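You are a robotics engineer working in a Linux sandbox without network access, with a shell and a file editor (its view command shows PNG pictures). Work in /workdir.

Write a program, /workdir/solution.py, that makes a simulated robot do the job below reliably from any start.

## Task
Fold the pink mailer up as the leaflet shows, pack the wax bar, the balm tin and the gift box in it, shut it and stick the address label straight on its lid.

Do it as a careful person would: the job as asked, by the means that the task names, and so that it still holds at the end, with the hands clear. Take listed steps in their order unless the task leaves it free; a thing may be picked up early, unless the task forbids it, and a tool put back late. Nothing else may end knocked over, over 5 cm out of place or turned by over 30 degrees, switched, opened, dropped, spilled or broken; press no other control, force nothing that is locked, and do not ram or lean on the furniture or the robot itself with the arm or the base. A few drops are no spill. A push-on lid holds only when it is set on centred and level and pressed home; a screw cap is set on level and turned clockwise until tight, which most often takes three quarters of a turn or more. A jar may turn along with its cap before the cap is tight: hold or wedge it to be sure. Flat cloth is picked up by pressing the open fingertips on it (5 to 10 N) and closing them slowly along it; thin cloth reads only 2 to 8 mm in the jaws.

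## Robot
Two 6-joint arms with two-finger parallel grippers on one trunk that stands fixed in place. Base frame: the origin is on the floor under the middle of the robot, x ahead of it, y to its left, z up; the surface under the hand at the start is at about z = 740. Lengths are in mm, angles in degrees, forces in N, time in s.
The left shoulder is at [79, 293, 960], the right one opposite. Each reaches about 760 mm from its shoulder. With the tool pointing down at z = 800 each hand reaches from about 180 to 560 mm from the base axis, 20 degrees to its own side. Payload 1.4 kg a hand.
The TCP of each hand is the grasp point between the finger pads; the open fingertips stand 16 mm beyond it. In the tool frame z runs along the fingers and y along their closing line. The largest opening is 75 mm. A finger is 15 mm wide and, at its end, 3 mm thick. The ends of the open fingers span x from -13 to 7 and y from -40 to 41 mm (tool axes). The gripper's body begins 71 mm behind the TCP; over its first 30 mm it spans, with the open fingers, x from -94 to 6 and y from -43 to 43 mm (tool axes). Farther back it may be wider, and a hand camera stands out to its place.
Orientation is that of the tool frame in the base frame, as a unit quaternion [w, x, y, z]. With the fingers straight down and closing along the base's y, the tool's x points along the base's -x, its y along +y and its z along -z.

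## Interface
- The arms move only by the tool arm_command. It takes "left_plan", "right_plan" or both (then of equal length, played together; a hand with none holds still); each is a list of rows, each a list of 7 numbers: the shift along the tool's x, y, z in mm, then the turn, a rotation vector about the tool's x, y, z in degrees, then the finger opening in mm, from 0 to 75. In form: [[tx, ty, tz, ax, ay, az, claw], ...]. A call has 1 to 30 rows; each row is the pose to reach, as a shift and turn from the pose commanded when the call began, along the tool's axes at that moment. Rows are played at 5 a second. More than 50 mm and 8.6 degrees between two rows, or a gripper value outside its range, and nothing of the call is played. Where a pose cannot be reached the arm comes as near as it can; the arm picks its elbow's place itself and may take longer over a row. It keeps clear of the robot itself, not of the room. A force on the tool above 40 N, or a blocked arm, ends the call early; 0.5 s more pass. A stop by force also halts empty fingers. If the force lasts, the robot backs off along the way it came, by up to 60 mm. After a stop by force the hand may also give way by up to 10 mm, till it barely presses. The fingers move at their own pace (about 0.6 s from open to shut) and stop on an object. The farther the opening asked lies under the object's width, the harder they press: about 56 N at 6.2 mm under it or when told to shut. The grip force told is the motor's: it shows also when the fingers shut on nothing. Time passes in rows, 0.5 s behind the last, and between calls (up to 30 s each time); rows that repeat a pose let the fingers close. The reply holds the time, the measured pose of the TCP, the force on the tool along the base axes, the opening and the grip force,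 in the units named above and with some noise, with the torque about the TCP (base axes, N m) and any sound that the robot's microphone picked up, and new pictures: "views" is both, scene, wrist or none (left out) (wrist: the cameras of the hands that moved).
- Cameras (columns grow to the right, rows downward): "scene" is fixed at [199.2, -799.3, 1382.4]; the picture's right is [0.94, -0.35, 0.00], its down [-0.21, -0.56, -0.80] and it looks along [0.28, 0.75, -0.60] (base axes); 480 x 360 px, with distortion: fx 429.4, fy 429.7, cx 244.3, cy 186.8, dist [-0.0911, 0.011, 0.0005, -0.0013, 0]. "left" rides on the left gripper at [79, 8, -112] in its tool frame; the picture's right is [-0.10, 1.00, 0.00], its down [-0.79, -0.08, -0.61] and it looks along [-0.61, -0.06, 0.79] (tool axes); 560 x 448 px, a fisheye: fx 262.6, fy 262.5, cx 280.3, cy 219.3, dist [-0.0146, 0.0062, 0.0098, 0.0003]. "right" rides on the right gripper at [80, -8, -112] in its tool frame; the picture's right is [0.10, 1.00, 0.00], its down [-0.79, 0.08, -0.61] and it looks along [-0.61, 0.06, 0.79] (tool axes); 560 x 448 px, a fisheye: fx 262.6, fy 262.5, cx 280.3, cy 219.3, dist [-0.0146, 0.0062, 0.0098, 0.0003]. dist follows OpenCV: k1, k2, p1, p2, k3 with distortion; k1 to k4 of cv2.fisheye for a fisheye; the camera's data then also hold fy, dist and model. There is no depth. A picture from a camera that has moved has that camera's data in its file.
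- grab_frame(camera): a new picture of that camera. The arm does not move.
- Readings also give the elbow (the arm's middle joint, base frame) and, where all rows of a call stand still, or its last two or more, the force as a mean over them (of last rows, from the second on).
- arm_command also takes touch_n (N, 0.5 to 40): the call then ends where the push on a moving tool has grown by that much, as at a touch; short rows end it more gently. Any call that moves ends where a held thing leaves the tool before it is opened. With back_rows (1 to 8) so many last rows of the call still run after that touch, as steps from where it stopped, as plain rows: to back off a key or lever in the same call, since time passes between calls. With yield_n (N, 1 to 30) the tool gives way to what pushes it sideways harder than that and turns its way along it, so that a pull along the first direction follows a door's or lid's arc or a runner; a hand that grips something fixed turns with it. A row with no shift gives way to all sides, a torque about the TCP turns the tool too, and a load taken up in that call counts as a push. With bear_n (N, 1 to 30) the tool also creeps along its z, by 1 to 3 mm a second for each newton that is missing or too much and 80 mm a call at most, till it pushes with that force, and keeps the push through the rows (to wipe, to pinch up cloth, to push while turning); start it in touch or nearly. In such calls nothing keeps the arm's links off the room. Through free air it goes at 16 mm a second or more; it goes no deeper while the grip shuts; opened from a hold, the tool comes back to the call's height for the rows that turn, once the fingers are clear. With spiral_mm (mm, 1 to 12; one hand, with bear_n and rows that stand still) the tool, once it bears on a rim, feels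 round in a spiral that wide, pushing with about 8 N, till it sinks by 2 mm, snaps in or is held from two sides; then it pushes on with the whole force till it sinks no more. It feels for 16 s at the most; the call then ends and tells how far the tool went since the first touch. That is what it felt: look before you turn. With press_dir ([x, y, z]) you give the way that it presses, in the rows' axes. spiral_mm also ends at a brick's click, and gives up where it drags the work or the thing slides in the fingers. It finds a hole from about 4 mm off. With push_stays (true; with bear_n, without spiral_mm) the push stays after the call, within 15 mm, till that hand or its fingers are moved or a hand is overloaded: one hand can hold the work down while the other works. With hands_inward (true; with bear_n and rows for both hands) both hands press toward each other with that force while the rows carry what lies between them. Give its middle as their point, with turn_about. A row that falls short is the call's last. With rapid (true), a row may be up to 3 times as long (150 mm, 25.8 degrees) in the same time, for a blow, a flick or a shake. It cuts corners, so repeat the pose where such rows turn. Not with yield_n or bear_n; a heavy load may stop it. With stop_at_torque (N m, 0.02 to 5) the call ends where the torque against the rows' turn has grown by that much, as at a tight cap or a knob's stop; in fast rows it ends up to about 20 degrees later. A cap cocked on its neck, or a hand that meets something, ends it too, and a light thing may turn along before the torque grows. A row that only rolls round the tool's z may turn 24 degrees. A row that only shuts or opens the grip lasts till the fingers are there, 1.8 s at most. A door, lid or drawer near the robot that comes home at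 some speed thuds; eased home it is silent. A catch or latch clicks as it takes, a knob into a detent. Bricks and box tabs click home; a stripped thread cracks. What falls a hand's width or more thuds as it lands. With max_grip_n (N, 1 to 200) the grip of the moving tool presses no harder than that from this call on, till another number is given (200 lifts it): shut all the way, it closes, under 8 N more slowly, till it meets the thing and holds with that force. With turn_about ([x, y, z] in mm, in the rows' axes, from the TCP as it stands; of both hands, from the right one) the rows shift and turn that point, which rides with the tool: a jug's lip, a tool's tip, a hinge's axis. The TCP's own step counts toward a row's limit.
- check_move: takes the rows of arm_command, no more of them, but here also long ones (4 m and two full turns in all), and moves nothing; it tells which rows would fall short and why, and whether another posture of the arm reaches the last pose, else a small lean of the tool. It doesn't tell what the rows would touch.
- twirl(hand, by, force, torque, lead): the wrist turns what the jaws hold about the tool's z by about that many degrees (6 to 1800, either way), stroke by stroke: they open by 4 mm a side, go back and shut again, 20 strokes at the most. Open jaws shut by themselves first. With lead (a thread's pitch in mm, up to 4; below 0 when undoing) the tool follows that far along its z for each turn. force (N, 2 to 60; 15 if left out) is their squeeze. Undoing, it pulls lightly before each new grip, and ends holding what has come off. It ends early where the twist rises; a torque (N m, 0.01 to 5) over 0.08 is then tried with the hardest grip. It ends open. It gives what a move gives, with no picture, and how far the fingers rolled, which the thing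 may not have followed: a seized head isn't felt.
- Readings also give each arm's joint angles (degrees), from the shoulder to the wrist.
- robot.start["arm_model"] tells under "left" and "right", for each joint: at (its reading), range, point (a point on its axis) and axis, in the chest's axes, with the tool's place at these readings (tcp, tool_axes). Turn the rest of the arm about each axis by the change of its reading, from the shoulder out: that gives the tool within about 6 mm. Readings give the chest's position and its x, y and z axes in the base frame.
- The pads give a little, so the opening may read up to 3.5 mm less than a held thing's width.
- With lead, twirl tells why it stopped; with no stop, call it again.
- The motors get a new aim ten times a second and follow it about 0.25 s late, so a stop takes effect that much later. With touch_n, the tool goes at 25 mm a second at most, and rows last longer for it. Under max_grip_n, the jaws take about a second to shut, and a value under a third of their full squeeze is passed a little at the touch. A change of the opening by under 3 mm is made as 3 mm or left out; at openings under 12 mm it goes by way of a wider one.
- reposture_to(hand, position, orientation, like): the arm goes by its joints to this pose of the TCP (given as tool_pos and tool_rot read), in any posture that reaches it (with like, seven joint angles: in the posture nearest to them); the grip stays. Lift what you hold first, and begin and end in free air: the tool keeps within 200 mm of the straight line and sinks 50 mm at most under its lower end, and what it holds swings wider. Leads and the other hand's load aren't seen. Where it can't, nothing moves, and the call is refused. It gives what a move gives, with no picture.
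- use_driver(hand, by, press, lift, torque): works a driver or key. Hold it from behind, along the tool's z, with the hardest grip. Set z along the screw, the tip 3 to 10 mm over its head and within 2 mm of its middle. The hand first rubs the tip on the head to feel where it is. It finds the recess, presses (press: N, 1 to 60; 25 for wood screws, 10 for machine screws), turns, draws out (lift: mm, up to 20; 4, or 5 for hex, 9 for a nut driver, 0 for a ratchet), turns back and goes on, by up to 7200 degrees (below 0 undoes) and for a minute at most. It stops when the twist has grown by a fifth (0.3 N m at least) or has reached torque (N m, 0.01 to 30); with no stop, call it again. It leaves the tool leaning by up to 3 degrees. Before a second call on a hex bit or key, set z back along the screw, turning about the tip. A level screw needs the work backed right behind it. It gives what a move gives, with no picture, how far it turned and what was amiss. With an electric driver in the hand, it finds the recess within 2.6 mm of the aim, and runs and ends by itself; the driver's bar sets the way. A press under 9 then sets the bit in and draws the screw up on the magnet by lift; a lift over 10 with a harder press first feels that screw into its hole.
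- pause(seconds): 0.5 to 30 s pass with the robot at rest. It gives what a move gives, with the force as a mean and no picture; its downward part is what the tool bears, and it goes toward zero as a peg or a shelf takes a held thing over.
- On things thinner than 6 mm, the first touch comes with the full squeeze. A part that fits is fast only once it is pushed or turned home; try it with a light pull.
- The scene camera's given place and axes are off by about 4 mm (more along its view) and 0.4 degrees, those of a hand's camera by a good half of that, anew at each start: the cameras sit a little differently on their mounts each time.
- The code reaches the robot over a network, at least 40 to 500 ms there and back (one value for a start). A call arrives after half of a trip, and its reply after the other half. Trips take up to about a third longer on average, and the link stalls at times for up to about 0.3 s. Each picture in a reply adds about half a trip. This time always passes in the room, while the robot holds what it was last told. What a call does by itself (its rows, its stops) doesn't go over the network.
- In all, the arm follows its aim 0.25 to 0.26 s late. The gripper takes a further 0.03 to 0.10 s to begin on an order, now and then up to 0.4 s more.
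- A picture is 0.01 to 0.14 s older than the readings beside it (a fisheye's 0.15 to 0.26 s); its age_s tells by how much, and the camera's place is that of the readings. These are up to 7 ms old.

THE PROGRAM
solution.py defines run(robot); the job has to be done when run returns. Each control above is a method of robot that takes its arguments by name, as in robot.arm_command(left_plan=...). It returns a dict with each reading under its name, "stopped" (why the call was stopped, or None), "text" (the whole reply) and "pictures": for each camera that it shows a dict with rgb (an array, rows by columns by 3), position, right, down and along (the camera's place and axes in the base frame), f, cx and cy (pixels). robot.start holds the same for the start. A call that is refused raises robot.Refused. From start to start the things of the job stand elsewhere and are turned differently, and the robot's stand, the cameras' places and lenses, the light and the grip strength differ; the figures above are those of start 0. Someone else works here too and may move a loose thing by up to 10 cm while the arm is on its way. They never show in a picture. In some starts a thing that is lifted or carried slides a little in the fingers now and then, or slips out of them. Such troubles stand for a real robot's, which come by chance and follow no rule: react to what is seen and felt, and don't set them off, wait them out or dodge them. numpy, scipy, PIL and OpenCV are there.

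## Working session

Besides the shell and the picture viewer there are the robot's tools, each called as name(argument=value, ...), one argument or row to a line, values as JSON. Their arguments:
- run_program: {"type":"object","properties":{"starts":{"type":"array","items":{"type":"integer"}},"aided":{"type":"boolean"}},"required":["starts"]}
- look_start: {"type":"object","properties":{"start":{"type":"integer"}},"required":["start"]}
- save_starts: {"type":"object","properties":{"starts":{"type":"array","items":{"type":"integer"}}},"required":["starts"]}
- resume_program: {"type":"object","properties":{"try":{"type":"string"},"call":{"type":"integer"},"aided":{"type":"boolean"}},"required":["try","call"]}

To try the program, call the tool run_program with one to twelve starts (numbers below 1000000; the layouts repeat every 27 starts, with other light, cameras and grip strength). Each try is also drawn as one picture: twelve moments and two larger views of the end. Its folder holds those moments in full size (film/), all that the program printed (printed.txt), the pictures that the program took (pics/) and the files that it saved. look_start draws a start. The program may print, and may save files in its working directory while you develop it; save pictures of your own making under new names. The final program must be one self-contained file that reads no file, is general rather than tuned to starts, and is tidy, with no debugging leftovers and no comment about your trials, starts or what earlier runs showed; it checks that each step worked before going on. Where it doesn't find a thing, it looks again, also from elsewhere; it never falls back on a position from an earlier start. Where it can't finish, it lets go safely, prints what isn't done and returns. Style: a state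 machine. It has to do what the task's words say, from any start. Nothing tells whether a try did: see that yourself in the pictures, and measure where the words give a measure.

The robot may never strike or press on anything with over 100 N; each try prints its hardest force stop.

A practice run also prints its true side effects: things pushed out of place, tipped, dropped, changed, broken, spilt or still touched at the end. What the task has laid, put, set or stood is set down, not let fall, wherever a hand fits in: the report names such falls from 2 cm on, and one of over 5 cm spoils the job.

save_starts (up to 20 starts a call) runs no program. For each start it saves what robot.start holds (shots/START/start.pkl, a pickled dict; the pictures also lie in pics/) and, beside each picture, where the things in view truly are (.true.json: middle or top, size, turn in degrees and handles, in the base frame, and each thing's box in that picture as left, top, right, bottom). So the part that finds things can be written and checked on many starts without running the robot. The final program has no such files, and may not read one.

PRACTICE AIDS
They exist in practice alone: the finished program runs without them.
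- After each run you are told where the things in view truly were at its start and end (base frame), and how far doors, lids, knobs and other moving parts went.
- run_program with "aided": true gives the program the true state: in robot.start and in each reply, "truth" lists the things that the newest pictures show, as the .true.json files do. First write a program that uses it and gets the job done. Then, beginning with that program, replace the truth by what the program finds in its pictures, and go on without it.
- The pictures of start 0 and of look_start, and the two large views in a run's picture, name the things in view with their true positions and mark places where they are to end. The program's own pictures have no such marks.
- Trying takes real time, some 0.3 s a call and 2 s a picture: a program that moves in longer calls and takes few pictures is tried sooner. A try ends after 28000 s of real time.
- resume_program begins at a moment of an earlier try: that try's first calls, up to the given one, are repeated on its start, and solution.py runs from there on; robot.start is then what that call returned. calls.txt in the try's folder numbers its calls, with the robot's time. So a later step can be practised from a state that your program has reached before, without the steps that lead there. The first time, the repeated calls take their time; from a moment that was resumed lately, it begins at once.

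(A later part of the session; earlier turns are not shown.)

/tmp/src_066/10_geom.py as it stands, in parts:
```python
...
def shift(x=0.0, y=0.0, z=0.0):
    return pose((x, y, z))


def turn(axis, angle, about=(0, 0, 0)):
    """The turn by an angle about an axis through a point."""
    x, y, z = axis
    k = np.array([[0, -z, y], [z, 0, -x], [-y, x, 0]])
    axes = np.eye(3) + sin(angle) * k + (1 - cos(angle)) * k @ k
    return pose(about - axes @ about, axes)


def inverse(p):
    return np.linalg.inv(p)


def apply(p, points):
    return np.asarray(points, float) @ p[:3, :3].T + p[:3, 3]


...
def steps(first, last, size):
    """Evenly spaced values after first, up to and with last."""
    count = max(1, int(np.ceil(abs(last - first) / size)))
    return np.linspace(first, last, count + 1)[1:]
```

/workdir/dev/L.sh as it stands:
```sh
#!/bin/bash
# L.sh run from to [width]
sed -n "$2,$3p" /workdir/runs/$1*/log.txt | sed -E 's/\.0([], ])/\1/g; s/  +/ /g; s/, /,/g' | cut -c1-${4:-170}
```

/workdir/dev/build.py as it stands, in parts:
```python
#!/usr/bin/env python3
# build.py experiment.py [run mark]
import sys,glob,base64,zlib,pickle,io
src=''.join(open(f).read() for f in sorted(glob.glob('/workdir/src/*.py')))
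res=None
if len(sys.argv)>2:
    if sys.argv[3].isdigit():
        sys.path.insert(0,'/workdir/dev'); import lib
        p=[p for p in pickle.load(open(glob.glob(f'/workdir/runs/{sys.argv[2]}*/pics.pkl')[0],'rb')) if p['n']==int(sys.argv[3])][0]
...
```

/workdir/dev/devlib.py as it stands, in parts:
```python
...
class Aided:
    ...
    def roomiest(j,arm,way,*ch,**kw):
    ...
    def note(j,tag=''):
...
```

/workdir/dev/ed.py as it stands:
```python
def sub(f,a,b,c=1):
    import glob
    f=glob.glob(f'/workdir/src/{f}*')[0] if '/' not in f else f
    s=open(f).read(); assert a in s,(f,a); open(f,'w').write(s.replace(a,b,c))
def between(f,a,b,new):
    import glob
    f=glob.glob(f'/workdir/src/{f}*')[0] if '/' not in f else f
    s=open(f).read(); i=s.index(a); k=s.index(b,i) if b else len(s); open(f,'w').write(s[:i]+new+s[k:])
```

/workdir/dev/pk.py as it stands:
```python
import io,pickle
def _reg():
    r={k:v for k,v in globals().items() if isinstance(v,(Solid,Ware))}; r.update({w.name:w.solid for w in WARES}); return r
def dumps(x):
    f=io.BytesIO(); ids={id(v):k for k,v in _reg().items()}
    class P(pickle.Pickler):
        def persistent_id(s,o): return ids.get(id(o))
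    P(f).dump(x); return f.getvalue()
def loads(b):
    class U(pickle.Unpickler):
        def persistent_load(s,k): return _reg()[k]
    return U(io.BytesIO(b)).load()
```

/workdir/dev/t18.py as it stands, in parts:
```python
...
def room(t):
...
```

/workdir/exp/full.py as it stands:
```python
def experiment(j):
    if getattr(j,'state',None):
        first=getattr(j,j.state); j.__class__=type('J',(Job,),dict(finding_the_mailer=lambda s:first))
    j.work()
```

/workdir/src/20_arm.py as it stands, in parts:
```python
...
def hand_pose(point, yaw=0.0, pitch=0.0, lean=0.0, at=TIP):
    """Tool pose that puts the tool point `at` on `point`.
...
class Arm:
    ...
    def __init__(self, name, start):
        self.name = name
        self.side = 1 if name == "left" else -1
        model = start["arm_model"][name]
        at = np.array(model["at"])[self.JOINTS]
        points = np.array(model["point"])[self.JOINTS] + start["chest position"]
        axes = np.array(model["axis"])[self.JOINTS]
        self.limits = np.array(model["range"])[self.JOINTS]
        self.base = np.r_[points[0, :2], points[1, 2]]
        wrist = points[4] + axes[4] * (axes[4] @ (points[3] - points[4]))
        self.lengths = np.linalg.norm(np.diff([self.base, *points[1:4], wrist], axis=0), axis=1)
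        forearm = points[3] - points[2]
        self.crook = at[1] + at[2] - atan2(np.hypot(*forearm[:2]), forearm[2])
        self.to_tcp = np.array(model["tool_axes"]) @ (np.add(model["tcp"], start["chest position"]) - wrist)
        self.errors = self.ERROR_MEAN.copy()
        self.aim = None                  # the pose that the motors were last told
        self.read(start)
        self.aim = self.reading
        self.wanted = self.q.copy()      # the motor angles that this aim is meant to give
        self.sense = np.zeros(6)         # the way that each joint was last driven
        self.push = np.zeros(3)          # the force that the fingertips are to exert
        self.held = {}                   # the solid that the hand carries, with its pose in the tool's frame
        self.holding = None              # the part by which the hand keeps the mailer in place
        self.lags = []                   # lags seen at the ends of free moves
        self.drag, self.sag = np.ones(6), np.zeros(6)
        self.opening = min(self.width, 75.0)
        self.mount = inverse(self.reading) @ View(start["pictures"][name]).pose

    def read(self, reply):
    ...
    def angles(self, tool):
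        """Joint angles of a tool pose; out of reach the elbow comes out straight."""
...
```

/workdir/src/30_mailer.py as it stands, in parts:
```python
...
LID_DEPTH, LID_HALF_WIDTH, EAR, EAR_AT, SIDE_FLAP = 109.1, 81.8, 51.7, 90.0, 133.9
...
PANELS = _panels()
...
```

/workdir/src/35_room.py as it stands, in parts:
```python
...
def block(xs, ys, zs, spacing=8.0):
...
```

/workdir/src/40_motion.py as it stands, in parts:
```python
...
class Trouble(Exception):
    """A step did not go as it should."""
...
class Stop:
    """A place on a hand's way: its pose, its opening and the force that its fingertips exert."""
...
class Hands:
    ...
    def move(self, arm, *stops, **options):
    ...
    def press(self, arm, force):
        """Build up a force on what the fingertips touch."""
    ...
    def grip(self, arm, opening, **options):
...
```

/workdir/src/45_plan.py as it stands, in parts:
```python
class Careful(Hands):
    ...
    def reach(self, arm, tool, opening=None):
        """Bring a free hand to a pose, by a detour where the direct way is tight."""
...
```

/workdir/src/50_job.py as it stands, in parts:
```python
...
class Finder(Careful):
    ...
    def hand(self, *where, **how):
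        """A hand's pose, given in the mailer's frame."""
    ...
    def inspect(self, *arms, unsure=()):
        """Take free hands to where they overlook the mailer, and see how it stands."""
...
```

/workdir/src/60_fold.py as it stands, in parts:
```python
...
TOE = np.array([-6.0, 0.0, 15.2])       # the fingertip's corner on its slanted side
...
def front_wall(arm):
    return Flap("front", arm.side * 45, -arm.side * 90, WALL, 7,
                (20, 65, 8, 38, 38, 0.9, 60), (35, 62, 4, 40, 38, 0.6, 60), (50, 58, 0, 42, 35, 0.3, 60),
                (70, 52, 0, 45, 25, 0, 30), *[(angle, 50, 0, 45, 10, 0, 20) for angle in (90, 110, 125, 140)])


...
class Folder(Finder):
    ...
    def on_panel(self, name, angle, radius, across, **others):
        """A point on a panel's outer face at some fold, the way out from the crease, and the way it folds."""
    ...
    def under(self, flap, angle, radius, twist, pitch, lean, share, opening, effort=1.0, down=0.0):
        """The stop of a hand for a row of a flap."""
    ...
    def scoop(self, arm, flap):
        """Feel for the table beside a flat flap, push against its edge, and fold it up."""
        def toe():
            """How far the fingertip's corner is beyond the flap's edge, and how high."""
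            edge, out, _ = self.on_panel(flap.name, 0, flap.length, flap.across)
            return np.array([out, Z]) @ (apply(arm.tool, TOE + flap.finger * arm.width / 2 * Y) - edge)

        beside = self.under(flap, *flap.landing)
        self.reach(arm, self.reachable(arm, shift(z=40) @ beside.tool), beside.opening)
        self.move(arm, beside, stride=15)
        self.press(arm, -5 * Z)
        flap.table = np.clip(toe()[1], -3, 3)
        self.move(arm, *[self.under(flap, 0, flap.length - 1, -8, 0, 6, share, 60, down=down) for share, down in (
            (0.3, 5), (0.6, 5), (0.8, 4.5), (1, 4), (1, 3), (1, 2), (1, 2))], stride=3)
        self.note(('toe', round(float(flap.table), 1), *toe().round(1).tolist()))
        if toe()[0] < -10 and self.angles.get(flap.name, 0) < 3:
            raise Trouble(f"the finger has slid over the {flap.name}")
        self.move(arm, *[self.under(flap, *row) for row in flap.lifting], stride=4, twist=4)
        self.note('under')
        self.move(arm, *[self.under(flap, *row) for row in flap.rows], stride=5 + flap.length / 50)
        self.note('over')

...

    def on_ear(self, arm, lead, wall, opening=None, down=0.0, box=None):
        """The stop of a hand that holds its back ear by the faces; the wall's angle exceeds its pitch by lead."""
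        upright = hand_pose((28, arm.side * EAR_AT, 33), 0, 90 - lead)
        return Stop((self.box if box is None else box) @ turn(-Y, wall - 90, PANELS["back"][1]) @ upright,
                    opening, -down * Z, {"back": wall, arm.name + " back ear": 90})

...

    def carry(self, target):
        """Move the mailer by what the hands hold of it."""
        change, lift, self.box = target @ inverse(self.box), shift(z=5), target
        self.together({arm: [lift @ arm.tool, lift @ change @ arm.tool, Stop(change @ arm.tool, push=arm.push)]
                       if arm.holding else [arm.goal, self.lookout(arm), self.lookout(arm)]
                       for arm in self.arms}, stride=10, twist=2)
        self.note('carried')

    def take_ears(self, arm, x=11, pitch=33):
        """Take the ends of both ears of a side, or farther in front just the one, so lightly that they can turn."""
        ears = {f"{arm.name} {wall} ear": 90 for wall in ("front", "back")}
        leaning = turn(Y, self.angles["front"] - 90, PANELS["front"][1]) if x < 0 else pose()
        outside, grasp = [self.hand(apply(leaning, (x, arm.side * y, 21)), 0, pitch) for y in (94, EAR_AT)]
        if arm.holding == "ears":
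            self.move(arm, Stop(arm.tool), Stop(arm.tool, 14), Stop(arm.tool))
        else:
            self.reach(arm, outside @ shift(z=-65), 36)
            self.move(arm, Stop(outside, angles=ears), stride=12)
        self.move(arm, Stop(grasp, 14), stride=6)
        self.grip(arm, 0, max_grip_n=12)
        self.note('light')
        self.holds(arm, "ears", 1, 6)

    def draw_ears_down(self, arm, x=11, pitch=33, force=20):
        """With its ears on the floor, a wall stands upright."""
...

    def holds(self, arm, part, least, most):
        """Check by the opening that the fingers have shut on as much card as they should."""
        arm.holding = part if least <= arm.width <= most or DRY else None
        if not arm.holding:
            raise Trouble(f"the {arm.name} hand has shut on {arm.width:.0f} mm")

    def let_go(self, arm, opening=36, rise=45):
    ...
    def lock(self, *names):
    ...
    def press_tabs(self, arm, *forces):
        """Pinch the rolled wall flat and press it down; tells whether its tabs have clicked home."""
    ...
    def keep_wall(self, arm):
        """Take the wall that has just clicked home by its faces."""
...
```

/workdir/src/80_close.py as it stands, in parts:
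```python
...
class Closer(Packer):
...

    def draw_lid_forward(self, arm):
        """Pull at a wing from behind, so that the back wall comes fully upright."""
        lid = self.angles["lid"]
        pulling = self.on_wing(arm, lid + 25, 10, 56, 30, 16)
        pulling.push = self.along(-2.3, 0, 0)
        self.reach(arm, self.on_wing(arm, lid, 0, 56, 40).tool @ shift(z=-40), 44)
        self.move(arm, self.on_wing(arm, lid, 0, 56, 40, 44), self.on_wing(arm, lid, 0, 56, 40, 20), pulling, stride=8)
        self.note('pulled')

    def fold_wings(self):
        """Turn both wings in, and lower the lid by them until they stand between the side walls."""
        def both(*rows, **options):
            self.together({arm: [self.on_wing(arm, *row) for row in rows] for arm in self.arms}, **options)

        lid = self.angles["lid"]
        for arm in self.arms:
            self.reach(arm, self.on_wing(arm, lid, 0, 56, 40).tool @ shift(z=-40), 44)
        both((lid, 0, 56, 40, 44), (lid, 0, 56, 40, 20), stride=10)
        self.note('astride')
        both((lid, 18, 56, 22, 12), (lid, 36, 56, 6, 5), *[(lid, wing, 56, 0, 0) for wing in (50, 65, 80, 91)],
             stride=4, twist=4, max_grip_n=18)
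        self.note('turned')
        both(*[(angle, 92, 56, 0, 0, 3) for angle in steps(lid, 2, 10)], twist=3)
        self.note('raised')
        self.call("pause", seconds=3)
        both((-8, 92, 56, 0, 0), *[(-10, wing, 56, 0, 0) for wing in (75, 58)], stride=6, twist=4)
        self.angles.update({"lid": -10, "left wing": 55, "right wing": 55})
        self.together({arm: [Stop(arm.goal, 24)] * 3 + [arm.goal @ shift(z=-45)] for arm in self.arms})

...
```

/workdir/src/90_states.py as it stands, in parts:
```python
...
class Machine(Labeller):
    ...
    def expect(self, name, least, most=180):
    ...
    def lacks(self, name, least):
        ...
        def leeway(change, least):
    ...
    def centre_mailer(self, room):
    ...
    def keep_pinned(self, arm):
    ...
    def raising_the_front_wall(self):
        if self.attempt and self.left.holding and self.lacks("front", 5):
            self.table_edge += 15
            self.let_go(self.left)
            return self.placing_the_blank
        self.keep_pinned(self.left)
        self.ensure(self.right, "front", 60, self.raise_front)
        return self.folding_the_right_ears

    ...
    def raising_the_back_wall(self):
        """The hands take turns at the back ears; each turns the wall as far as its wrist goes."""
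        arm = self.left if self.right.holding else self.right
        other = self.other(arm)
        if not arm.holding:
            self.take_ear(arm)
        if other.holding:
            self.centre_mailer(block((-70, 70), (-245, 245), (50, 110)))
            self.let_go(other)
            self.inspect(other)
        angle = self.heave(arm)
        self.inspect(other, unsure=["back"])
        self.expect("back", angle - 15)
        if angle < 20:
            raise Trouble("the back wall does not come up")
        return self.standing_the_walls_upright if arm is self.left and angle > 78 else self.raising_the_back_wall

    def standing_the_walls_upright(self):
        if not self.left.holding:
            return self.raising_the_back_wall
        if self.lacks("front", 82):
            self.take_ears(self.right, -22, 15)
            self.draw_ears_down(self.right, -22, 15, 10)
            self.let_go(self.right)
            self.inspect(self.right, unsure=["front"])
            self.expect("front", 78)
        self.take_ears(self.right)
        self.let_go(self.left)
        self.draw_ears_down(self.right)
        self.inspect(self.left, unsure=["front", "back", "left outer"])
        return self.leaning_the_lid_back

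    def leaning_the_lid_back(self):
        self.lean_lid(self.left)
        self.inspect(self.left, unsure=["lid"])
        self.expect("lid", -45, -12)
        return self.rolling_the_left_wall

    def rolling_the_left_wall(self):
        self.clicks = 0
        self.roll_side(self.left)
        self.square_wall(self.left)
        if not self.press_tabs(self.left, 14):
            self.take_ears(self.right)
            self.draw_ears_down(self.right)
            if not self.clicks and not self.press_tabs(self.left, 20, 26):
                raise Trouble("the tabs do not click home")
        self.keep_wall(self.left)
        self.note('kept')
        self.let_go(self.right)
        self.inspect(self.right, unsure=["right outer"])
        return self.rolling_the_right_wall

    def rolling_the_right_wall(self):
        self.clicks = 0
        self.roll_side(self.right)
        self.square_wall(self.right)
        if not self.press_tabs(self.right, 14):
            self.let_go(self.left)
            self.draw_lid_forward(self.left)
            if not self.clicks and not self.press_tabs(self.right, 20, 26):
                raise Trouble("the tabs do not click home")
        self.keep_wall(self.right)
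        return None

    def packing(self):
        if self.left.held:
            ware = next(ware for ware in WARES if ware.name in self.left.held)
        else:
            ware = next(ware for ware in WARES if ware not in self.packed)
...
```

resume_program(
  try="072_start0",
  call=263,
  aided=true,
)

```text
start 0: the program ran to its end; ended at 745 s after 39 calls; force stops 0; side effects: order box right side is still touched; order box right inner is still touched; order box left side is still touched; order box left inner is still touched; picture: runs/073_start0/film.png
truly, at the start (base frame, mm): pink mailer middle [362.0, -96.0, 741.0], turned -73.0 degrees; wax bar middle [435.0, 245.0, 753.0], turned -79.0 degrees; pink mailer inside top [366.0, -95.0, 743.0], turned -73.0 degrees; balm tin middle [350.0, 224.0, 753.0], turned -68.0 degrees; gift box middle [521.0, 266.0, 753.0], turned -72.0 degrees; address label middle [431.0, -420.0, 815.0], turned -54.0 degrees; pink mailer left inner wall middle [303.0, 92.0, 741.0], turned to 0.0 degrees (shut 90.0, open 0.0); order tray middle [435.0, 245.0, 744.0], turned -76.0 degrees; pink mailer left wall top middle [313.0, 58.0, 741.0], turned to 0.0 degrees (shut 90.0, open 0.0); pink mailer front wall middle [277.0, -123.0, 741.0], turned to 0.0 degrees (shut 90.0, open 0.0); pink mailer left back ear middle [411.0, 40.0, 741.0], turned to 0.0 degrees (shut 90.0, open 0.0); pink mailer left outer wall middle [324.0, 24.0, 741.0], turned to -0.0 degrees (shut 90.0, open 0.0); pink mailer right front ear middle [313.0, -232.0, 741.0], turned to -0.0 degrees (shut 90.0, open 0.0); pink mailer right outer wall middle [400.0, -216.0, 741.0], turned to -0.0 degrees (shut 90.0, open 0.0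); pink mailer left lid wing middle [499.0, 58.0, 741.0], turned to 0.0 degrees (shut 90.0, open 0.0); pink mailer right wall top middle [410.0, -251.0, 741.0], turned to 0.0 degrees (shut 90.0, open 0.0)
truly, at the end (base frame, mm): pink mailer middle [401.0, 5.0, 741.0], turned -91.0 degrees; wax bar middle [435.0, 245.0, 753.0], turned -79.0 degrees; balm tin middle [350.0, 224.0, 753.0], turned -68.0 degrees; gift box middle [521.0, 266.0, 753.0], turned -72.0 degrees; address label middle [431.0, -420.0, 815.0], turned -54.0 degrees; pink mailer left inner wall middle [402.0, 92.0, 775.0], turned to 91.3 degrees (shut 90.0, open 0.0); pink mailer left outer wall middle [402.0, 98.0, 774.0], turned to 89.6 degrees (shut 90.0, open 0.0); pink mailer right back ear middle [432.0, -86.0, 773.0], turned to 89.5 degrees (shut 90.0, open 0.0); pink mailer right inner wall middle [400.0, -82.0, 775.0], turned to 90.3 degrees (shut 90.0, open 0.0); pink mailer right outer wall middle [400.0, -89.0, 774.0], turned to 89.6 degrees (shut 90.0, open 0.0); pink mailer left wall top middle [402.0, 95.0, 807.0], turned to 89.1 degrees (shut 90.0, open 0.0); pink mailer right wall top middle [400.0, -85.0, 807.0], turned to 90.2 degrees (shut 90.0, open 0.0); pink mailer left front ear middle [370.0, 95.0, 773.0], turned to 89.5 degrees (shut 90.0, open 0.0); pink mailer right front ear middle [368.0, -85.0, 773.0], turned to 89.5 degrees (shut 90.0, open 0.0); pink mailer right lid wing middle [485.0, -103.0, 854.0], turned to 0.0 degrees (shut 90.0, open 0.0); pink mailer back wall middle [458.0, 4.0, 774.0], turned to 88.8 degrees (shut 90.0, open 0.0)
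truly, parts that move: pink mailer left inner wall turns from 90 (shut) to 0 (open) degrees: 0 at the start, 0 to 100.8 on the way, 91.3 at the end; pink mailer left wall top turns from 90 (shut) to 0 (open) degrees: 0 at the start, 0 to 98.6 on the way, 89.1 at the end; pink mailer front wall turns from 90 (shut) to 0 (open) degrees: 0 at the start, 0 to 90.2 on the way, 90.1 at the end; pink mailer left back ear turns from 90 (shut) to 0 (open) degrees: 0 at the start, 0 to 90 on the way, 89.5 at the end; pink mailer left outer wall turns from 90 (shut) to 0 (open) degrees: -0 at the start, -0 to 90.4 on the way, 89.6 at the end; pink mailer right front ear turns from 90 (shut) to 0 (open) degrees: -0 at the start, -0 to 90.6 on the way, 89.5 at the end; pink mailer right outer wall turns from 90 (shut) to 0 (open) degrees: -0 at the start, -0 to 90.3 on the way, 89.6 at the end; pink mailer left lid wing turns from 90 (shut) to 0 (open) degrees: 0 at the start, 0 to 0.2 on the way, 0.2 at the end
```

```bash
cd /workdir && dev/L.sh 073 2 80
```

```text
 ! 265 left hand out of reach,approached as far as the arm can: row 7 (row 7: the arm would meet the robot's body; short by 5 mm and 3 degrees)
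[268] upright [404,-2,741] 1 0 front=90 back=87.7 LFE=90 LBE=90 LO=90 LT=7 LI=5 RFE=89 RBE=89 RO=32 | l (17,98,99) (-15,5,-18) F(-2,3,1) w16 r (9,-87,7) (3,0,4) F(2,-1,10
[269] rolled LT=99 LI=61 | l (16,87,26) (-16,9,-9) F(-2,-1,1) w41
[271] squared | l (29,78,16) (-5,2,-4) F(5,-4,22) w38
 ! 275 heard: click,click
[275] pinched [405,-1,742] 0 0 LT=80 LI=101 RO=28 | l (37,88,21) (3,-1,1) F(2,-3,1) w10
[277] 14 [405,-1,741] 0 0 LT=86 LI=94 | l (36,88,20) (2,-1,0) F(2,-3,16) w15
[280] kept [403,1,741] 1 0 | l (17,91,30) (-13,1,-6) F(1,-4,13) w9 r (7,-85,7) (2,2,4) F(3,1,8) w2
[286] seen (395,1,-1) [ 0.5 -0.1 -0.7] sh0.97 front=90/90 back=89/88 lid=-32/-30 LFE=90/90 LBE=90/90 LO=90/90 LT=90/88 LI=90/92 RFE=85 RBE=81 RO=29
== mark rolling_the_right_wall 286 t 705.4
[290] upright [402,2,743] 0 1 LT=89 LI=92 RO=90 RT=7 RI=6 | l (17,89,30) (-13,2,-6) F(0,-2,12) w9 r (29,-92,116) (-2,1,-1) F(-1,-1,1) w18
[291] rolled [401,3,742] -1 0 RT=98 RI=42 | r (30,-75,36) (-1,3,1) F(-1,0,3) w41
[293] squared [401,3,741] -1 0 RI=53 | r (30,-71,17) (-4,5,-3) F(0,3,24) w38
[297] pinched [401,5,741] -1 0 front=88.9 back=86.6 RT=77 RI=104 | l (17,91,29) (-13,4,-7) F(-2,-3,13) w9 r (34,-88,24) (0,1,4) F(1,3,2) w9
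 ! 298 heard: click,click
[299] 14 back=88.9 RT=90 RI=89 | r (32,-85,21) (-2,4,1) F(0,0,17) w16
== mark None 302 t 744.6
== mark end 302 t 744.6
real 246.22 cpu 6.53 pics 2
```

```bash
cd /workdir && python3 - <<'E'
exec(open('dev/ed.py').read())
between('80','    def draw_lid_forward','    def fold_wings','')
between('60','    def on_ear(','    def carry','''    def on_ear(self, arm, wall, angle, opening=None, down=0.0):
        """The stop of a hand that holds a wall's ear by the faces, at an angle of that wall."""
        _, point, axis, _ = PANELS[wall]
        return Stop(self.box @ turn(axis, angle - 90, point) @ arm.upright, opening, -down * Z,
                    {wall: angle, f"{arm.name} {wall} ear": 90})

    def take_ear(self, arm, wall):
        def way(pitch):
            arm.upright = hand_pose((x, arm.side * EAR_AT, z), 0, pitch)
            grasp = self.on_ear(arm, wall, self.angles.get(wall, 0), 36)
            return [Stop(grasp.tool @ shift(z=-40), 36, angles=grasp.angles), grasp]

        x, z, pitches = (28, 33, range(50, 121, 5)) if wall == "back" else (-25, 36, (5, 15, -5, 25))
        above, grasp = way(*self.roomiest(arm, way, pitches))
        self.reach(arm, above.tool, 36)
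        self.move(arm, grasp)
        self.grip(arm, 0, max_grip_n=45)
        self.note('gripped')
        self.holds(arm, "ear", 1, 5)

    def heave(self, arm, wall, angle, down):
        """Turn a wall by the ear that a hand holds, as far as the hand has room."""
        first = self.on_ear(arm, wall, self.angles.get(wall, 0))
        arm.upright = arm.upright @ inverse(first.tool) @ arm.goal
        stops = [self.on_ear(arm, wall, part, None, down) for part in steps(first.angles[wall], angle, 3)]
        stops[1:] = itertools.takewhile(lambda stop: self.leeway(arm, [stop]) > 4, stops[1:])
        self.move(arm, *stops, twist=4)
        self.angles.update(stops[-1].angles)
        self.note(('heaved', round(self.angles[wall])))
        return self.angles[wall]

''')
between('60','    def take_ears','    def holds','''    def hold_ears(self, arm):
        """Stand the fingertips on the floor, and shut them on the ends of both ears of a side."""
        ears = {f"{arm.name} {part}": angle for part, angle in (("front ear", 90), ("back ear", 90), ("outer", 30))}
        outside, astride, low = [self.hand((15, arm.side * y, z), 0, 33) for y, z in ((94, 25), (EAR_AT, 20), (EAR_AT, 6))]
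        self.reach(arm, outside @ shift(z=-65), 36)
        self.move(arm, Stop(outside, angles=ears), Stop(astride, 12), stride=12)
        self.move(arm, low, Stop(low, push=-7 * Z), stride=4)
        self.grip(arm, 0, max_grip_n=45)
        self.note('shut')
        self.holds(arm, "ears", 1, 6)
        self.press(arm, -12 * Z)
        self.note('firm')

''')
sub('90','''            self.take_ear(arm)
''','''            self.take_ear(arm, "back")
''')
sub('90','self.heave(arm)','self.heave(arm, "back", 88, 7)')
between('90','    def standing_the_walls_upright','    def leaning','''    def standing_the_walls_upright(self):
        """The side walls fit only while the front and back walls lean out a little."""
        if not self.left.holding:
            return self.raising_the_back_wall
        if not 83 < self.angles["front"] < 89:
            self.take_ear(self.right, "front")
            self.heave(self.right, "front", *((89, 3) if self.lacks("front", 86) else (85, 0)))
            self.let_go(self.right)
            self.inspect(self.right, unsure=["front"])
            self.expect("front", 81, 89.5)
        self.hold_ears(self.right)
        self.let_go(self.left)
        self.inspect(self.left, unsure=["front", "back", "left outer"])
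        return self.leaning_the_lid_back

''')
sub('90','''        if not self.press_tabs(self.left, 14):
            self.take_ears(self.right)
            self.draw_ears_down(self.right)
            if not self.clicks and not self.press_tabs(self.left, 20, 26):
''','''        if not self.press_tabs(self.left, 14):
            self.move(self.right, Stop(shift(z=3) @ self.right.tool, push=3 * Z))
            if not self.press_tabs(self.left, 20, 26):
''')
sub('90','''            self.let_go(self.left)
            self.draw_lid_forward(self.left)
            if not self.clicks and not''','''            self.grip(self.left, 16)
            if not''')
sub('20','''        self.lags = [] ''','''        self.upright = None              # its pose on an ear that it holds, were that ear's wall upright
        self.lags = [] ''')
E
cat > exp/scoop.py <<'E'
def experiment(j):
    j.attempt=0; j.keep_pinned(j.left); arm=j.right; flap=front_wall(arm)
    def toe(pt):
        edge,out,_=j.on_panel(flap.name,0,flap.length,flap.across)
        return (np.array([out,Z])@(apply(arm.tool,pt+flap.finger*arm.width/2*Y)-edge)).round(1).tolist()
    rows=flap.lifting; flap.lifting=[(0,flap.length-1,-8,0,6,1,60)]; flap.rows=flap.lifting
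    j.scoop(arm,flap)
    R=np.array([flap.lifting[0]]+rows,float)
    for t in (.33,.66,1,1.2,1.4,1.6,1.8,2,2.33,2.66,3):
        row=[np.interp(t,range(4),c) for c in R.T]
        j.move(arm,j.under(flap,*row),stride=4,twist=4); j.note((f'{t}',toe(TOE),toe(np.array([7,0,15.2]))))
E
python3 dev/build.py exp/full.py 070_start0 standing_the_walls_upright
```

```text
resume at call 222
```

resume_program(
  try="070_start0",
  call=222,
  aided=true,
)

```text
start 0: the program ran to its end; ended at 596 s after 14 calls; force stops 0; side effects: none; picture: runs/074_start0/film.png
truly, at the start (base frame, mm): pink mailer middle [362.0, -96.0, 741.0], turned -73.0 degrees; wax bar middle [435.0, 245.0, 753.0], turned -79.0 degrees; pink mailer inside top [366.0, -95.0, 743.0], turned -73.0 degrees; balm tin middle [350.0, 224.0, 753.0], turned -68.0 degrees; gift box middle [521.0, 266.0, 753.0], turned -72.0 degrees; address label middle [431.0, -420.0, 815.0], turned -54.0 degrees; pink mailer left inner wall middle [303.0, 92.0, 741.0], turned to 0.0 degrees (shut 90.0, open 0.0); order tray middle [435.0, 245.0, 744.0], turned -76.0 degrees; pink mailer left wall top middle [313.0, 58.0, 741.0], turned to 0.0 degrees (shut 90.0, open 0.0); pink mailer front wall middle [277.0, -123.0, 741.0], turned to 0.0 degrees (shut 90.0, open 0.0); pink mailer left back ear middle [411.0, 40.0, 741.0], turned to 0.0 degrees (shut 90.0, open 0.0); pink mailer left outer wall middle [324.0, 24.0, 741.0], turned to -0.0 degrees (shut 90.0, open 0.0); pink mailer right front ear middle [313.0, -232.0, 741.0], turned to -0.0 degrees (shut 90.0, open 0.0); pink mailer right outer wall middle [400.0, -216.0, 741.0], turned to -0.0 degrees (shut 90.0, open 0.0); pink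 mailer left lid wing middle [499.0, 58.0, 741.0], turned to 0.0 degrees (shut 90.0, open 0.0); pink mailer right wall top middle [410.0, -251.0, 741.0], turned to 0.0 degrees (shut 90.0, open 0.0)
truly, at the end (base frame, mm): pink mailer middle [402.0, -4.0, 741.0], turned -89.0 degrees; wax bar middle [435.0, 245.0, 753.0], turned -79.0 degrees; pink mailer inside top [406.0, -4.0, 743.0], turned -89.0 degrees; balm tin middle [350.0, 224.0, 753.0], turned -68.0 degrees; gift box middle [521.0, 266.0, 753.0], turned -72.0 degrees; address label middle [431.0, -420.0, 815.0], turned -54.0 degrees; pink mailer left front ear middle [363.0, 86.0, 777.0], turned to 86.8 degrees (shut 90.0, open 0.0); pink mailer left wall top middle [399.0, 139.0, 788.0], turned to 1.0 degrees (shut 90.0, open 0.0); pink mailer left inner wall middle [398.0, 164.0, 813.0], turned to 1.1 degrees (shut 90.0, open 0.0); pink mailer left outer wall middle [399.0, 113.0, 764.0], turned to 42.9 degrees (shut 90.0, open 0.0); pink mailer left back ear middle [464.0, 95.0, 780.0], turned to 72.6 degrees (shut 90.0, open 0.0); pink mailer front wall middle [340.0, -6.0, 773.0], turned to 79.9 degrees (shut 90.0, open 0.0); pink mailer right inner wall middle [406.0, -179.0, 805.0], turned to 1.1 degrees (shut 90.0, open 0.0); pink mailer right wall top middle [405.0, -152.0, 783.0], turned to 1.1 degrees (shut 90.0, open 0.0); pink mailer back wall middle [483.0, -2.0, 763.0], turned to 40.4 degrees (shut 90.0, open 0.0); pink mailer left lid wing middle [548.0, 105.0, 819.0], turned to 0.2 degrees (shut 90.0, open 0.0)
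truly, parts that move: pink mailer left inner wall turns from 90 (shut) to 0 (open) degrees: 0 at the start, 0 to 1.1 on the way, 1.1 at the end; pink mailer left wall top turns from 90 (shut) to 0 (open) degrees: 0 at the start, 0 to 1 on the way, 1 at the end; pink mailer front wall turns from 90 (shut) to 0 (open) degrees: 0 at the start, 0 to 79.9 on the way, 79.9 at the end; pink mailer left back ear turns from 90 (shut) to 0 (open) degrees: 0 at the start, 0 to 90 on the way, 72.6 at the end; pink mailer left outer wall turns from 90 (shut) to 0 (open) degrees: -0 at the start, -0 to 43.1 on the way, 42.9 at the end; pink mailer right front ear turns from 90 (shut) to 0 (open) degrees: -0 at the start, -0 to 90.2 on the way, 80.9 at the end; pink mailer right outer wall turns from 90 (shut) to 0 (open) degrees: -0 at the start, -0 to 37.4 on the way, 37.4 at the end; pink mailer left lid wing turns from 90 (shut) to 0 (open) degrees: 0 at the start, 0 to 0.2 on the way, 0.2 at the end
```

```bash
cd /workdir && dev/L.sh 074 2 80; python3 dev/build.py exp/scoop.py 070_start17 raising_the_front_wall
```

```text
[225] gripped [404,-2,741] 2 0 front=68.7 back=87.7 LFE=86 LBE=89 LO=43 RFE=90 RBE=82 RO=37 | l (33,88,28) (-8,0,-6) F(-2,0,8) w2 r (-43,-91,42) (-4,-1,-3) F(0,-1,1) w2
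[226] ('heaved',81) front=79.9 | r (-35,-89,39) (-4,1,-2) F(-2,0,2) w2
[232] seen (395,-5,1) [-1.1 -1.5 -0.5] sh0.97 front=81/80 back=88/88 LFE=88/87 LBE=88/89 LO=43/43 RFE=86 RBE=86 RO=38
!! Trouble while standing the walls upright: the front stands at 81 degrees.
!! Not done: standing the walls upright,and the steps after it.
== mark None 236 t 595.5
== mark end 236 t 595.5
real 65.52 cpu 5.45 pics 2
resume at call 63
```

resume_program(
  try="070_start17",
  call=63,
  aided=true,
)

```text
start 17: the program ran to its end; ended at 173 s after 23 calls; force stops 0; side effects: order box is still touched; order box front is still touched; order box back is still touched; picture: runs/075_start17/film.png
truly, at the start (base frame, mm): pink mailer middle [418.0, 46.0, 741.0], turned -76.0 degrees; wax bar middle [534.0, 371.0, 753.0], turned -95.0 degrees; pink mailer inside top [421.0, 47.0, 743.0], turned -76.0 degrees; balm tin middle [446.0, 373.0, 753.0], turned -84.0 degrees; gift box middle [622.0, 368.0, 753.0], turned -88.0 degrees; address label middle [515.0, -244.0, 815.0], turned -120.0 degrees; label feeder middle [548.0, -263.0, 777.0], turned -120.0 degrees; pink mailer right inner wall middle [464.0, -146.0, 741.0], turned to 0.0 degrees (shut 90.0, open 0.0); pink mailer right front ear middle [359.0, -87.0, 741.0], turned to -0.0 degrees (shut 90.0, open 0.0); pink mailer right wall top middle [456.0, -112.0, 741.0], turned to 0.0 degrees (shut 90.0, open 0.0); orange t-shirt middle [661.0, -469.0, 770.0], its own corners (two of the hem, then the upper outer ends) [[673.0, -501.0, 749.0], [679.0, -475.0, 741.0], [748.0, -411.0, 741.0], [562.0, -496.0, 742.0]], the middle of its top edge [645.0, -426.0, 742.0], 22% lying open; pink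 mailer right outer wall middle [447.0, -77.0, 741.0], turned to -0.0 degrees (shut 90.0, open 0.0); order tray middle [534.0, 371.0, 744.0], turned -92.0 degrees; pink mailer left inner wall middle [371.0, 237.0, 741.0], turned to 0.0 degrees (shut 90.0, open 0.0)
truly, at the end (base frame, mm): pink mailer middle [423.0, 0.0, 742.0], turned -85.0 degrees; wax bar middle [534.0, 371.0, 753.0], turned -95.0 degrees; pink mailer inside top [427.0, 1.0, 743.0], turned -85.0 degrees; balm tin middle [446.0, 373.0, 753.0], turned -84.0 degrees; gift box middle [622.0, 368.0, 753.0], turned -88.0 degrees; address label middle [515.0, -244.0, 815.0], turned -120.0 degrees; pink mailer back wall middle [512.0, 8.0, 741.0], turned to -0.0 degrees (shut 90.0, open 0.0); pink mailer front wall middle [335.0, -8.0, 745.0], turned to 7.1 degrees (shut 90.0, open 0.0); pink mailer right front ear middle [347.0, -122.0, 745.0], turned to 0.0 degrees (shut 90.0, open 0.0); pink mailer left back ear middle [500.0, 123.0, 742.0], turned to 0.0 degrees (shut 90.0, open 0.0); pink mailer left outer wall middle [412.0, 126.0, 741.0], turned to 0.0 degrees (shut 90.0, open 0.0); pink mailer right outer wall middle [435.0, -125.0, 742.0], turned to -0.0 degrees (shut 90.0, open 0.0); pink mailer left wall top middle [409.0, 161.0, 742.0], turned to 0.2 degrees (shut 90.0, open 0.0); pink mailer lid middle [599.0, 16.0, 741.0], turned to 0.0 degrees (shut 90.0, open 0.0); pink mailer left lid wing middle [590.0, 122.0, 742.0], turned to 0.0 degrees (shut 90.0, open 0.0); pink mailer right wall top middle [438.0, -161.0, 742.0], turned to 0.1 degrees (shut 90.0, open 0.0)
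truly, parts that move: pink mailer right inner wall turns from 90 (shut) to 0 (open) degrees: 0 at the start, 0 to 0 on the way, -0 at the end; pink mailer right front ear turns from 90 (shut) to 0 (open) degrees: -0 at the start, -0 to -0 on the way, 0 at the end; pink mailer right wall top turns from 90 (shut) to 0 (open) degrees: 0 at the start, 0 to 0.1 on the way, 0.1 at the end; pink mailer right outer wall turns from 90 (shut) to 0 (open) degrees: -0 at the start, -0 to -0 on the way, -0 at the end; pink mailer left inner wall turns from 90 (shut) to 0 (open) degrees: 0 at the start, 0 to 0 on the way, -0 at the end; pink mailer front wall turns from 90 (shut) to 0 (open) degrees: 0 at the start, 0 to 7.2 on the way, 7.1 at the end; pink mailer right back ear turns from 90 (shut) to 0 (open) degrees: 0 at the start, 0 to 0 on the way, 0 at the end; pink mailer left front ear turns from 90 (shut) to 0 (open) degrees: -0 at the start, -0 to -0 on the way, 0 at the end
```

```bash
cd /workdir && dev/L.sh 075 2 80
```

```text
[73] ('toe',0.4,1.7,-0.4) [422,1,741] 5 0 | l (46,31,5) (-3,-3,-3) F(3,0,25) w60 r (-93,-56,2) (-2,-1,-1) F(-6,0,-1) w62
[74] under | r (-93,-56,2) (-2,-1,-1) F(-7,-1,-2) w62
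[75] over [423,1,741] 5 0 |
[76] ('0.33',[1.1,1.6],[2.5,-0]) [423,0,741] 5 0 front=1.9 | r (-93,-58,4) (-1,-3,-1) F(-6,1,-1) w62
[77] ('0.66',[0.9,2.9],[2.2,-0.6]) front=3.4 | r (-93,-58,4) (0,-3,-1) F(-6,1,-2) w62
[78] ('1',[0.5,4.2],[1.5,-1.1]) front=4.6 | l (46,32,3) (-3,-3,-5) F(0,0,25) w60 r (-92,-58,5) (0,-3,-1) F(-7,0,-1) w62
[79] ('1.2',[0.6,4.4],[1,-1.2]) | r (-92,-57,8) (0,-3,-1) F(-6,0,-1) w62
[80] ('1.4',[0.5,4.7],[0.2,-1.1]) front=5.3 | r (-93,-57,12) (0,-3,-1) F(-6,0,-1) w62
[81] ('1.6',[0.1,4.6],[-1,-1.3]) | r (-93,-57,14) (0,-3,-2) F(-5,-1,-2) w62
[82] ('1.8',[-0.2,6.1],[-2.1,0.2]) front=6.9 | r (-94,-56,18) (1,-3,-1) F(-5,-1,0) w62
[83] ('2',[-0,5.7],[-2.7,-0.2]) | r (-95,-56,21) (0,-3,-2) F(-5,-2,2) w62
[84] ('2.33',[-0.9,6],[-4.5,-0.1]) | r (-94,-54,21) (1,-3,-2) F(-6,0,0) w62
[85] ('2.66',[-1,6],[-5.5,-0.1]) [423,0,742] 5 0 | r (-93,-52,21) (1,-3,-1) F(-7,0,-2) w62
[86] ('3',[0.3,5.4],[-5.2,-0.7]) | r (-94,-50,20) (0,-3,-2) F(-8,-1,-2) w62
== mark end 86 t 172.6
real 82.15 cpu 3.76 pics 2
```

```bash
cd /workdir && python3 - <<'E'
exec(open('dev/ed.py').read())
sub('60','''            return [Stop(grasp.tool @ shift(z=-40), 36, angles=grasp.angles), grasp]
''','''            upright = [self.on_ear(arm, wall, 89, 0)] * (wall == "front")
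            return [Stop(grasp.tool @ shift(z=-40), 36, angles=grasp.angles), grasp, *upright]
''')
sub('60','(5, 15, -5, 25)','range(15, 41, 5)')
sub('60','above, grasp = way(*self.roomiest(arm, way, pitches))','above, grasp, *_ = way(*self.roomiest(arm, way, pitches))')
sub('60','''for row in flap.lifting], stride=4, twist=4)
        self.note('under')
''','''for row in flap.lifting], stride=4, twist=2)
        self.note('under')
        if toe()[0] < -20 and self.angles.get(flap.name, 0) < 3:
            raise Trouble(f"the {flap.name} has slipped off the finger")
''')
sub('60','''        if toe()[0] < -10 and self.angles.get(flap.name, 0) < 3:
            raise Trouble(f"the finger has slid over the {flap.name}")
''','')
sub('60','WALL, 7,','WALL, 7.5,')
sub('90','''        self.keep_wall(self.right)
        return None
''','''        self.keep_wall(self.right)
        self.centre_mailer(block((-70, 100), (-200, 200), (50, 110)))
        self.let_go(self.right, rise=100)
        self.let_go(self.left, rise=70)
        self.lock("front", "back")
        return self.packing
''')
E
python3 dev/build.py exp/full.py 070_start0 standing_the_walls_upright
```

```text
resume at call 222
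```

resume_program(
  try="070_start0",
  call=222,
  aided=true,
)

```text
start 0: the program ran to its end; ended at 821 s after 125 calls; force stops 0; side effects: none; picture: runs/076_start0/film.png
truly, at the start (base frame, mm): pink mailer middle [362.0, -96.0, 741.0], turned -73.0 degrees; wax bar middle [435.0, 245.0, 753.0], turned -79.0 degrees; pink mailer inside top [366.0, -95.0, 743.0], turned -73.0 degrees; balm tin middle [350.0, 224.0, 753.0], turned -68.0 degrees; gift box middle [521.0, 266.0, 753.0], turned -72.0 degrees; address label middle [431.0, -420.0, 815.0], turned -54.0 degrees; pink mailer left inner wall middle [303.0, 92.0, 741.0], turned to 0.0 degrees (shut 90.0, open 0.0); order tray middle [435.0, 245.0, 744.0], turned -76.0 degrees; pink mailer left wall top middle [313.0, 58.0, 741.0], turned to 0.0 degrees (shut 90.0, open 0.0); pink mailer front wall middle [277.0, -123.0, 741.0], turned to 0.0 degrees (shut 90.0, open 0.0); pink mailer left back ear middle [411.0, 40.0, 741.0], turned to 0.0 degrees (shut 90.0, open 0.0); pink mailer left outer wall middle [324.0, 24.0, 741.0], turned to -0.0 degrees (shut 90.0, open 0.0); pink mailer right front ear middle [313.0, -232.0, 741.0], turned to -0.0 degrees (shut 90.0, open 0.0); pink mailer right outer wall middle [400.0, -216.0, 741.0], turned to -0.0 degrees (shut 90.0, open 0.0); pink mailer left lid wing middle [499.0, 58.0, 741.0], turned to 0.0 degrees (shut 90.0, open 0.0); pink mailer right wall top middle [410.0, -251.0, 741.0], turned to 0.0 degrees (shut 90.0, open 0.0)
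truly, at the end (base frame, mm): pink mailer middle [427.0, -4.0, 741.0], turned -90.0 degrees; wax bar middle [421.0, -3.0, 752.0], turned -2.0 degrees; pink mailer inside top [431.0, -4.0, 743.0], turned -90.0 degrees; balm tin middle [426.0, 47.0, 752.0], turned -138.0 degrees; gift box middle [521.0, 266.0, 753.0], turned -72.0 degrees; address label middle [431.0, -420.0, 815.0], turned -54.0 degrees; pink mailer tuck flap middle [554.0, -4.0, 926.0], turned to -0.0 degrees (shut 90.0, open 0.0); pink mailer lid middle [512.0, -4.0, 854.0], turned to -29.2 degrees (shut 90.0, open 0.0); pink mailer right wall top middle [427.0, -94.0, 807.0], turned to 89.6 degrees (shut 90.0, open 0.0); pink mailer right lid wing middle [512.0, -110.0, 854.0], turned to 0.0 degrees (shut 90.0, open 0.0); pink mailer right outer wall middle [427.0, -98.0, 774.0], turned to 89.6 degrees (shut 90.0, open 0.0); pink mailer right front ear middle [395.0, -94.0, 773.0], turned to 89.5 degrees (shut 90.0, open 0.0); pink mailer right inner wall middle [427.0, -91.0, 775.0], turned to 89.8 degrees (shut 90.0, open 0.0); pink mailer right back ear middle [459.0, -94.0, 773.0], turned to 89.5 degrees (shut 90.0, open 0.0); pink mailer left lid wing middle [512.0, 102.0, 854.0], turned to 0.2 degrees (shut 90.0, open 0.0); pink mailer left wall top middle [427.0, 86.0, 807.0], turned to 88.7 degrees (shut 90.0, open 0.0)
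truly, parts that move: pink mailer left inner wall turns from 90 (shut) to 0 (open) degrees: 0 at the start, 0 to 109.7 on the way, 90.7 at the end; pink mailer left wall top turns from 90 (shut) to 0 (open) degrees: 0 at the start, 0 to 98.2 on the way, 88.7 at the end; pink mailer front wall turns from 90 (shut) to 0 (open) degrees: 0 at the start, 0 to 89.2 on the way, 89.2 at the end; pink mailer left back ear turns from 90 (shut) to 0 (open) degrees: 0 at the start, 0 to 90.4 on the way, 89.5 at the end; pink mailer left outer wall turns from 90 (shut) to 0 (open) degrees: -0 at the start, -0 to 90.4 on the way, 89.6 at the end; pink mailer right front ear turns from 90 (shut) to 0 (open) degrees: -0 at the start, -0 to 91 on the way, 89.5 at the end; pink mailer right outer wall turns from 90 (shut) to 0 (open) degrees: -0 at the start, -0 to 90.3 on the way, 89.6 at the end; pink mailer left lid wing turns from 90 (shut) to 0 (open) degrees: 0 at the start, 0 to 0.2 on the way, 0.2 at the end
```

```bash
cd /workdir && dev/L.sh 076 2 140
```

```text
[225] gripped [403,-1,741] 1 0 front=69.6 back=87.7 LFE=86 LBE=90 LO=43 RFE=91 RBE=82 RO=37 | l (33,89,28) (-7,1,-6) F(-2,0,7) w2 r (-38,-89,46) (1,1,1) F(0,0,0) w2
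[226] ('heaved',89) front=86.6 back=87.1 | r (-26,-87,38) (0,3,2) F(-1,0,5) w2
[232] seen (395,-4,0) [-1. -1.9 -0.6] sh0.99 front=88/86 back=87/87 LFE=88/87 LBE=89/90 LO=43/43 RFE=85 RBE=84 RO=38
[236] shut RBE=90 RO=16 | r (17,-85,7) (2,5,1) F(0,1,8) w2
[237] firm | r (16,-83,6) (1,7,0) F(2,1,13) w2
[243] seen (396,-2,1) [ 0.6 -0.3 0.2] sh0.99 RFE=85/90 RBE=84/90 RO=16/16
== mark leaning_the_lid_back 243 t 609.8
[245] bent [404,-1,741] 0 0 front=85.9 lid=-54 | l (128,45,115) (0,0,-2) F(-3,1,2) w0
[247] leaning lid=-30 | l (58,45,152) (0,0,0) F(2,-1,0) w0
[250] seen (396,-1,0) [0.1 0.2 0.2] sh0.99 lid=-31 RBE=85/90
== mark rolling_the_left_wall 250 t 630.5
[254] upright [404,-1,742] 0 0 front=85.4 LFE=90 LO=90 LT=8 LI=7 | l (29,91,115) (-2,-1,-1) F(-1,2,1) w19
[255] rolled [404,-1,741] 0 0 front=86 LT=98 LI=41 | l (31,75,36) (0,-3,1) F(-2,0,2) w41
[257] squared LI=54 | l (33,72,19) (-1,-4,-1) F(2,-3,24) w38
 ! 259 stopped in row 8 (left hand): the held thing left the tool; the commanded pose is now the measured one
[264] pinched LT=72 LI=108 | l (36,88,24) (2,-1,4) F(0,-1,1) w9
 ! 266 heard: click,click
[266] 14 front=87.7 LT=90 LI=90 | l (34,86,21) (0,-3,1) F(-1,-1,16) w16
[269] kept | l (29,87,36) (-1,-3,0) F(-1,-2,10) w9
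[275] seen (396,-2,0) [ 0.3 -0.7 -0.4] sh0.96 LO=90/90 LT=90/90 LI=90/91 RBE=74
== mark rolling_the_right_wall 275 t 680.4
[279] upright [405,0,742] 1 0 back=85.4 RO=90 RT=7 RI=6 | l (30,90,36) (1,-1,0) F(-2,-1,12) w9 r (29,-91,116) (-2,2,0) F(-2,-3,0) w17
[280] rolled [404,0,741] 0 0 back=86 RT=98 RI=42 | r (31,-74,36) (-1,3,1) F(-2,-1,3) w41
[282] squared RI=54 | r (30,-70,17) (-4,6,-3) F(2,3,24) w38
[286] pinched [405,1,741] 0 0 RT=74 RI=107 | r (35,-88,24) (1,1,4) F(1,3,1) w9
 ! 288 heard: click,click
[288] 14 front=88.3 back=88.3 RT=90 RI=89 | r (32,-84,21) (-2,5,1) F(-1,0,17) w16
 place [420. -10. 0. 18. 18.]
[292] carried [425,-5,742] 0 1 front=89.4 | l (27,92,36) (-3,1,0) F(-4,-1,14) w9 r (24,-83,35) (-3,2,0) F(0,2,11) w9
== mark packing0 298 t 732.1
 at wax (14,255,4) 0.88 0.68 [ 5.7 0.8 -0.2 1.7] 0
 at wax (10,251,3) 0.95 0.99 [ 1.6 -3.4 -1. -0.4] 0
[305] gripped [427,-4,741] 0 0 back=88.9 | l (8,251,7) (-1,-2,-3) F(0,0,2) w44 r (-39,-85,113) (0,0,0) F(2,1,-1) w36
[309] seen (419,-5,-1) [ 0.3 -0.3 -0.7] sh0.98 RFE=90/90 RBE=90/90 RO=90/90 RT=90/90 RI=90/90
[314] seen (418,-6,-1) [-1.4 -0.8 -0.2] sh0.97 
 at wax (3,2,92) [-0.1 0.1 1.7 -0. 1.3 0. ] 0.58 [ 5.5 -1.3 -2.6 0.4] 1
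[316] over | l (0,1,35) (-2,1,-3) F(1,0,-1) w44 r (-21,-154,176) (0,0,1) F(0,1,-2) w75
[318] down | l (-2,2,6) (-3,2,-2) F(0,-1,3) w44
 at wax (-4,-4,4) 0.76 0.56 [-0. -5.4 0.9 -0.5] 0
== mark packing1 322 t 778.9
 at balm (-75,228,4) 0.86 1 [ 1.3 -0. 0.5 -0. ] 0
 at balm (-75,229,4) 0.84 1 [ 1.4 0.4 0.5 -0. ] 0
[329] gripped | l (-77,229,8) (0,0,-1) F(-1,0,1) w50
[332] seen (419,-5,-1) [-0.1 0. -0.2] sh0.97 
[335] seen (419,-6,-1) [-0.5 -1. -0.3] sh0.99 
 at balm (2,54,93) [ 0.3 -0.1 1. 0. 0.4 -0. ] 0.79 [ 0.6 -1.3 0.2 -0. ] 0
[337] over | l (1,55,35) (-2,0,-2) F(0,0,1) w50
[339] down | l (1,53,7) (-2,1,0) F(1,1,4) w50
 at wax (-5,-3,4) 0.74 0.54 [ 0.2 -5.3 0.8 -1.7] 0
!! Trouble while packing: the balm tin does not lie in its place.
!! Not done: packing,and the steps after it.
== mark None 347 t 820.8
== mark end 347 t 820.8
real 571.34 cpu 23.77 pics 24
```

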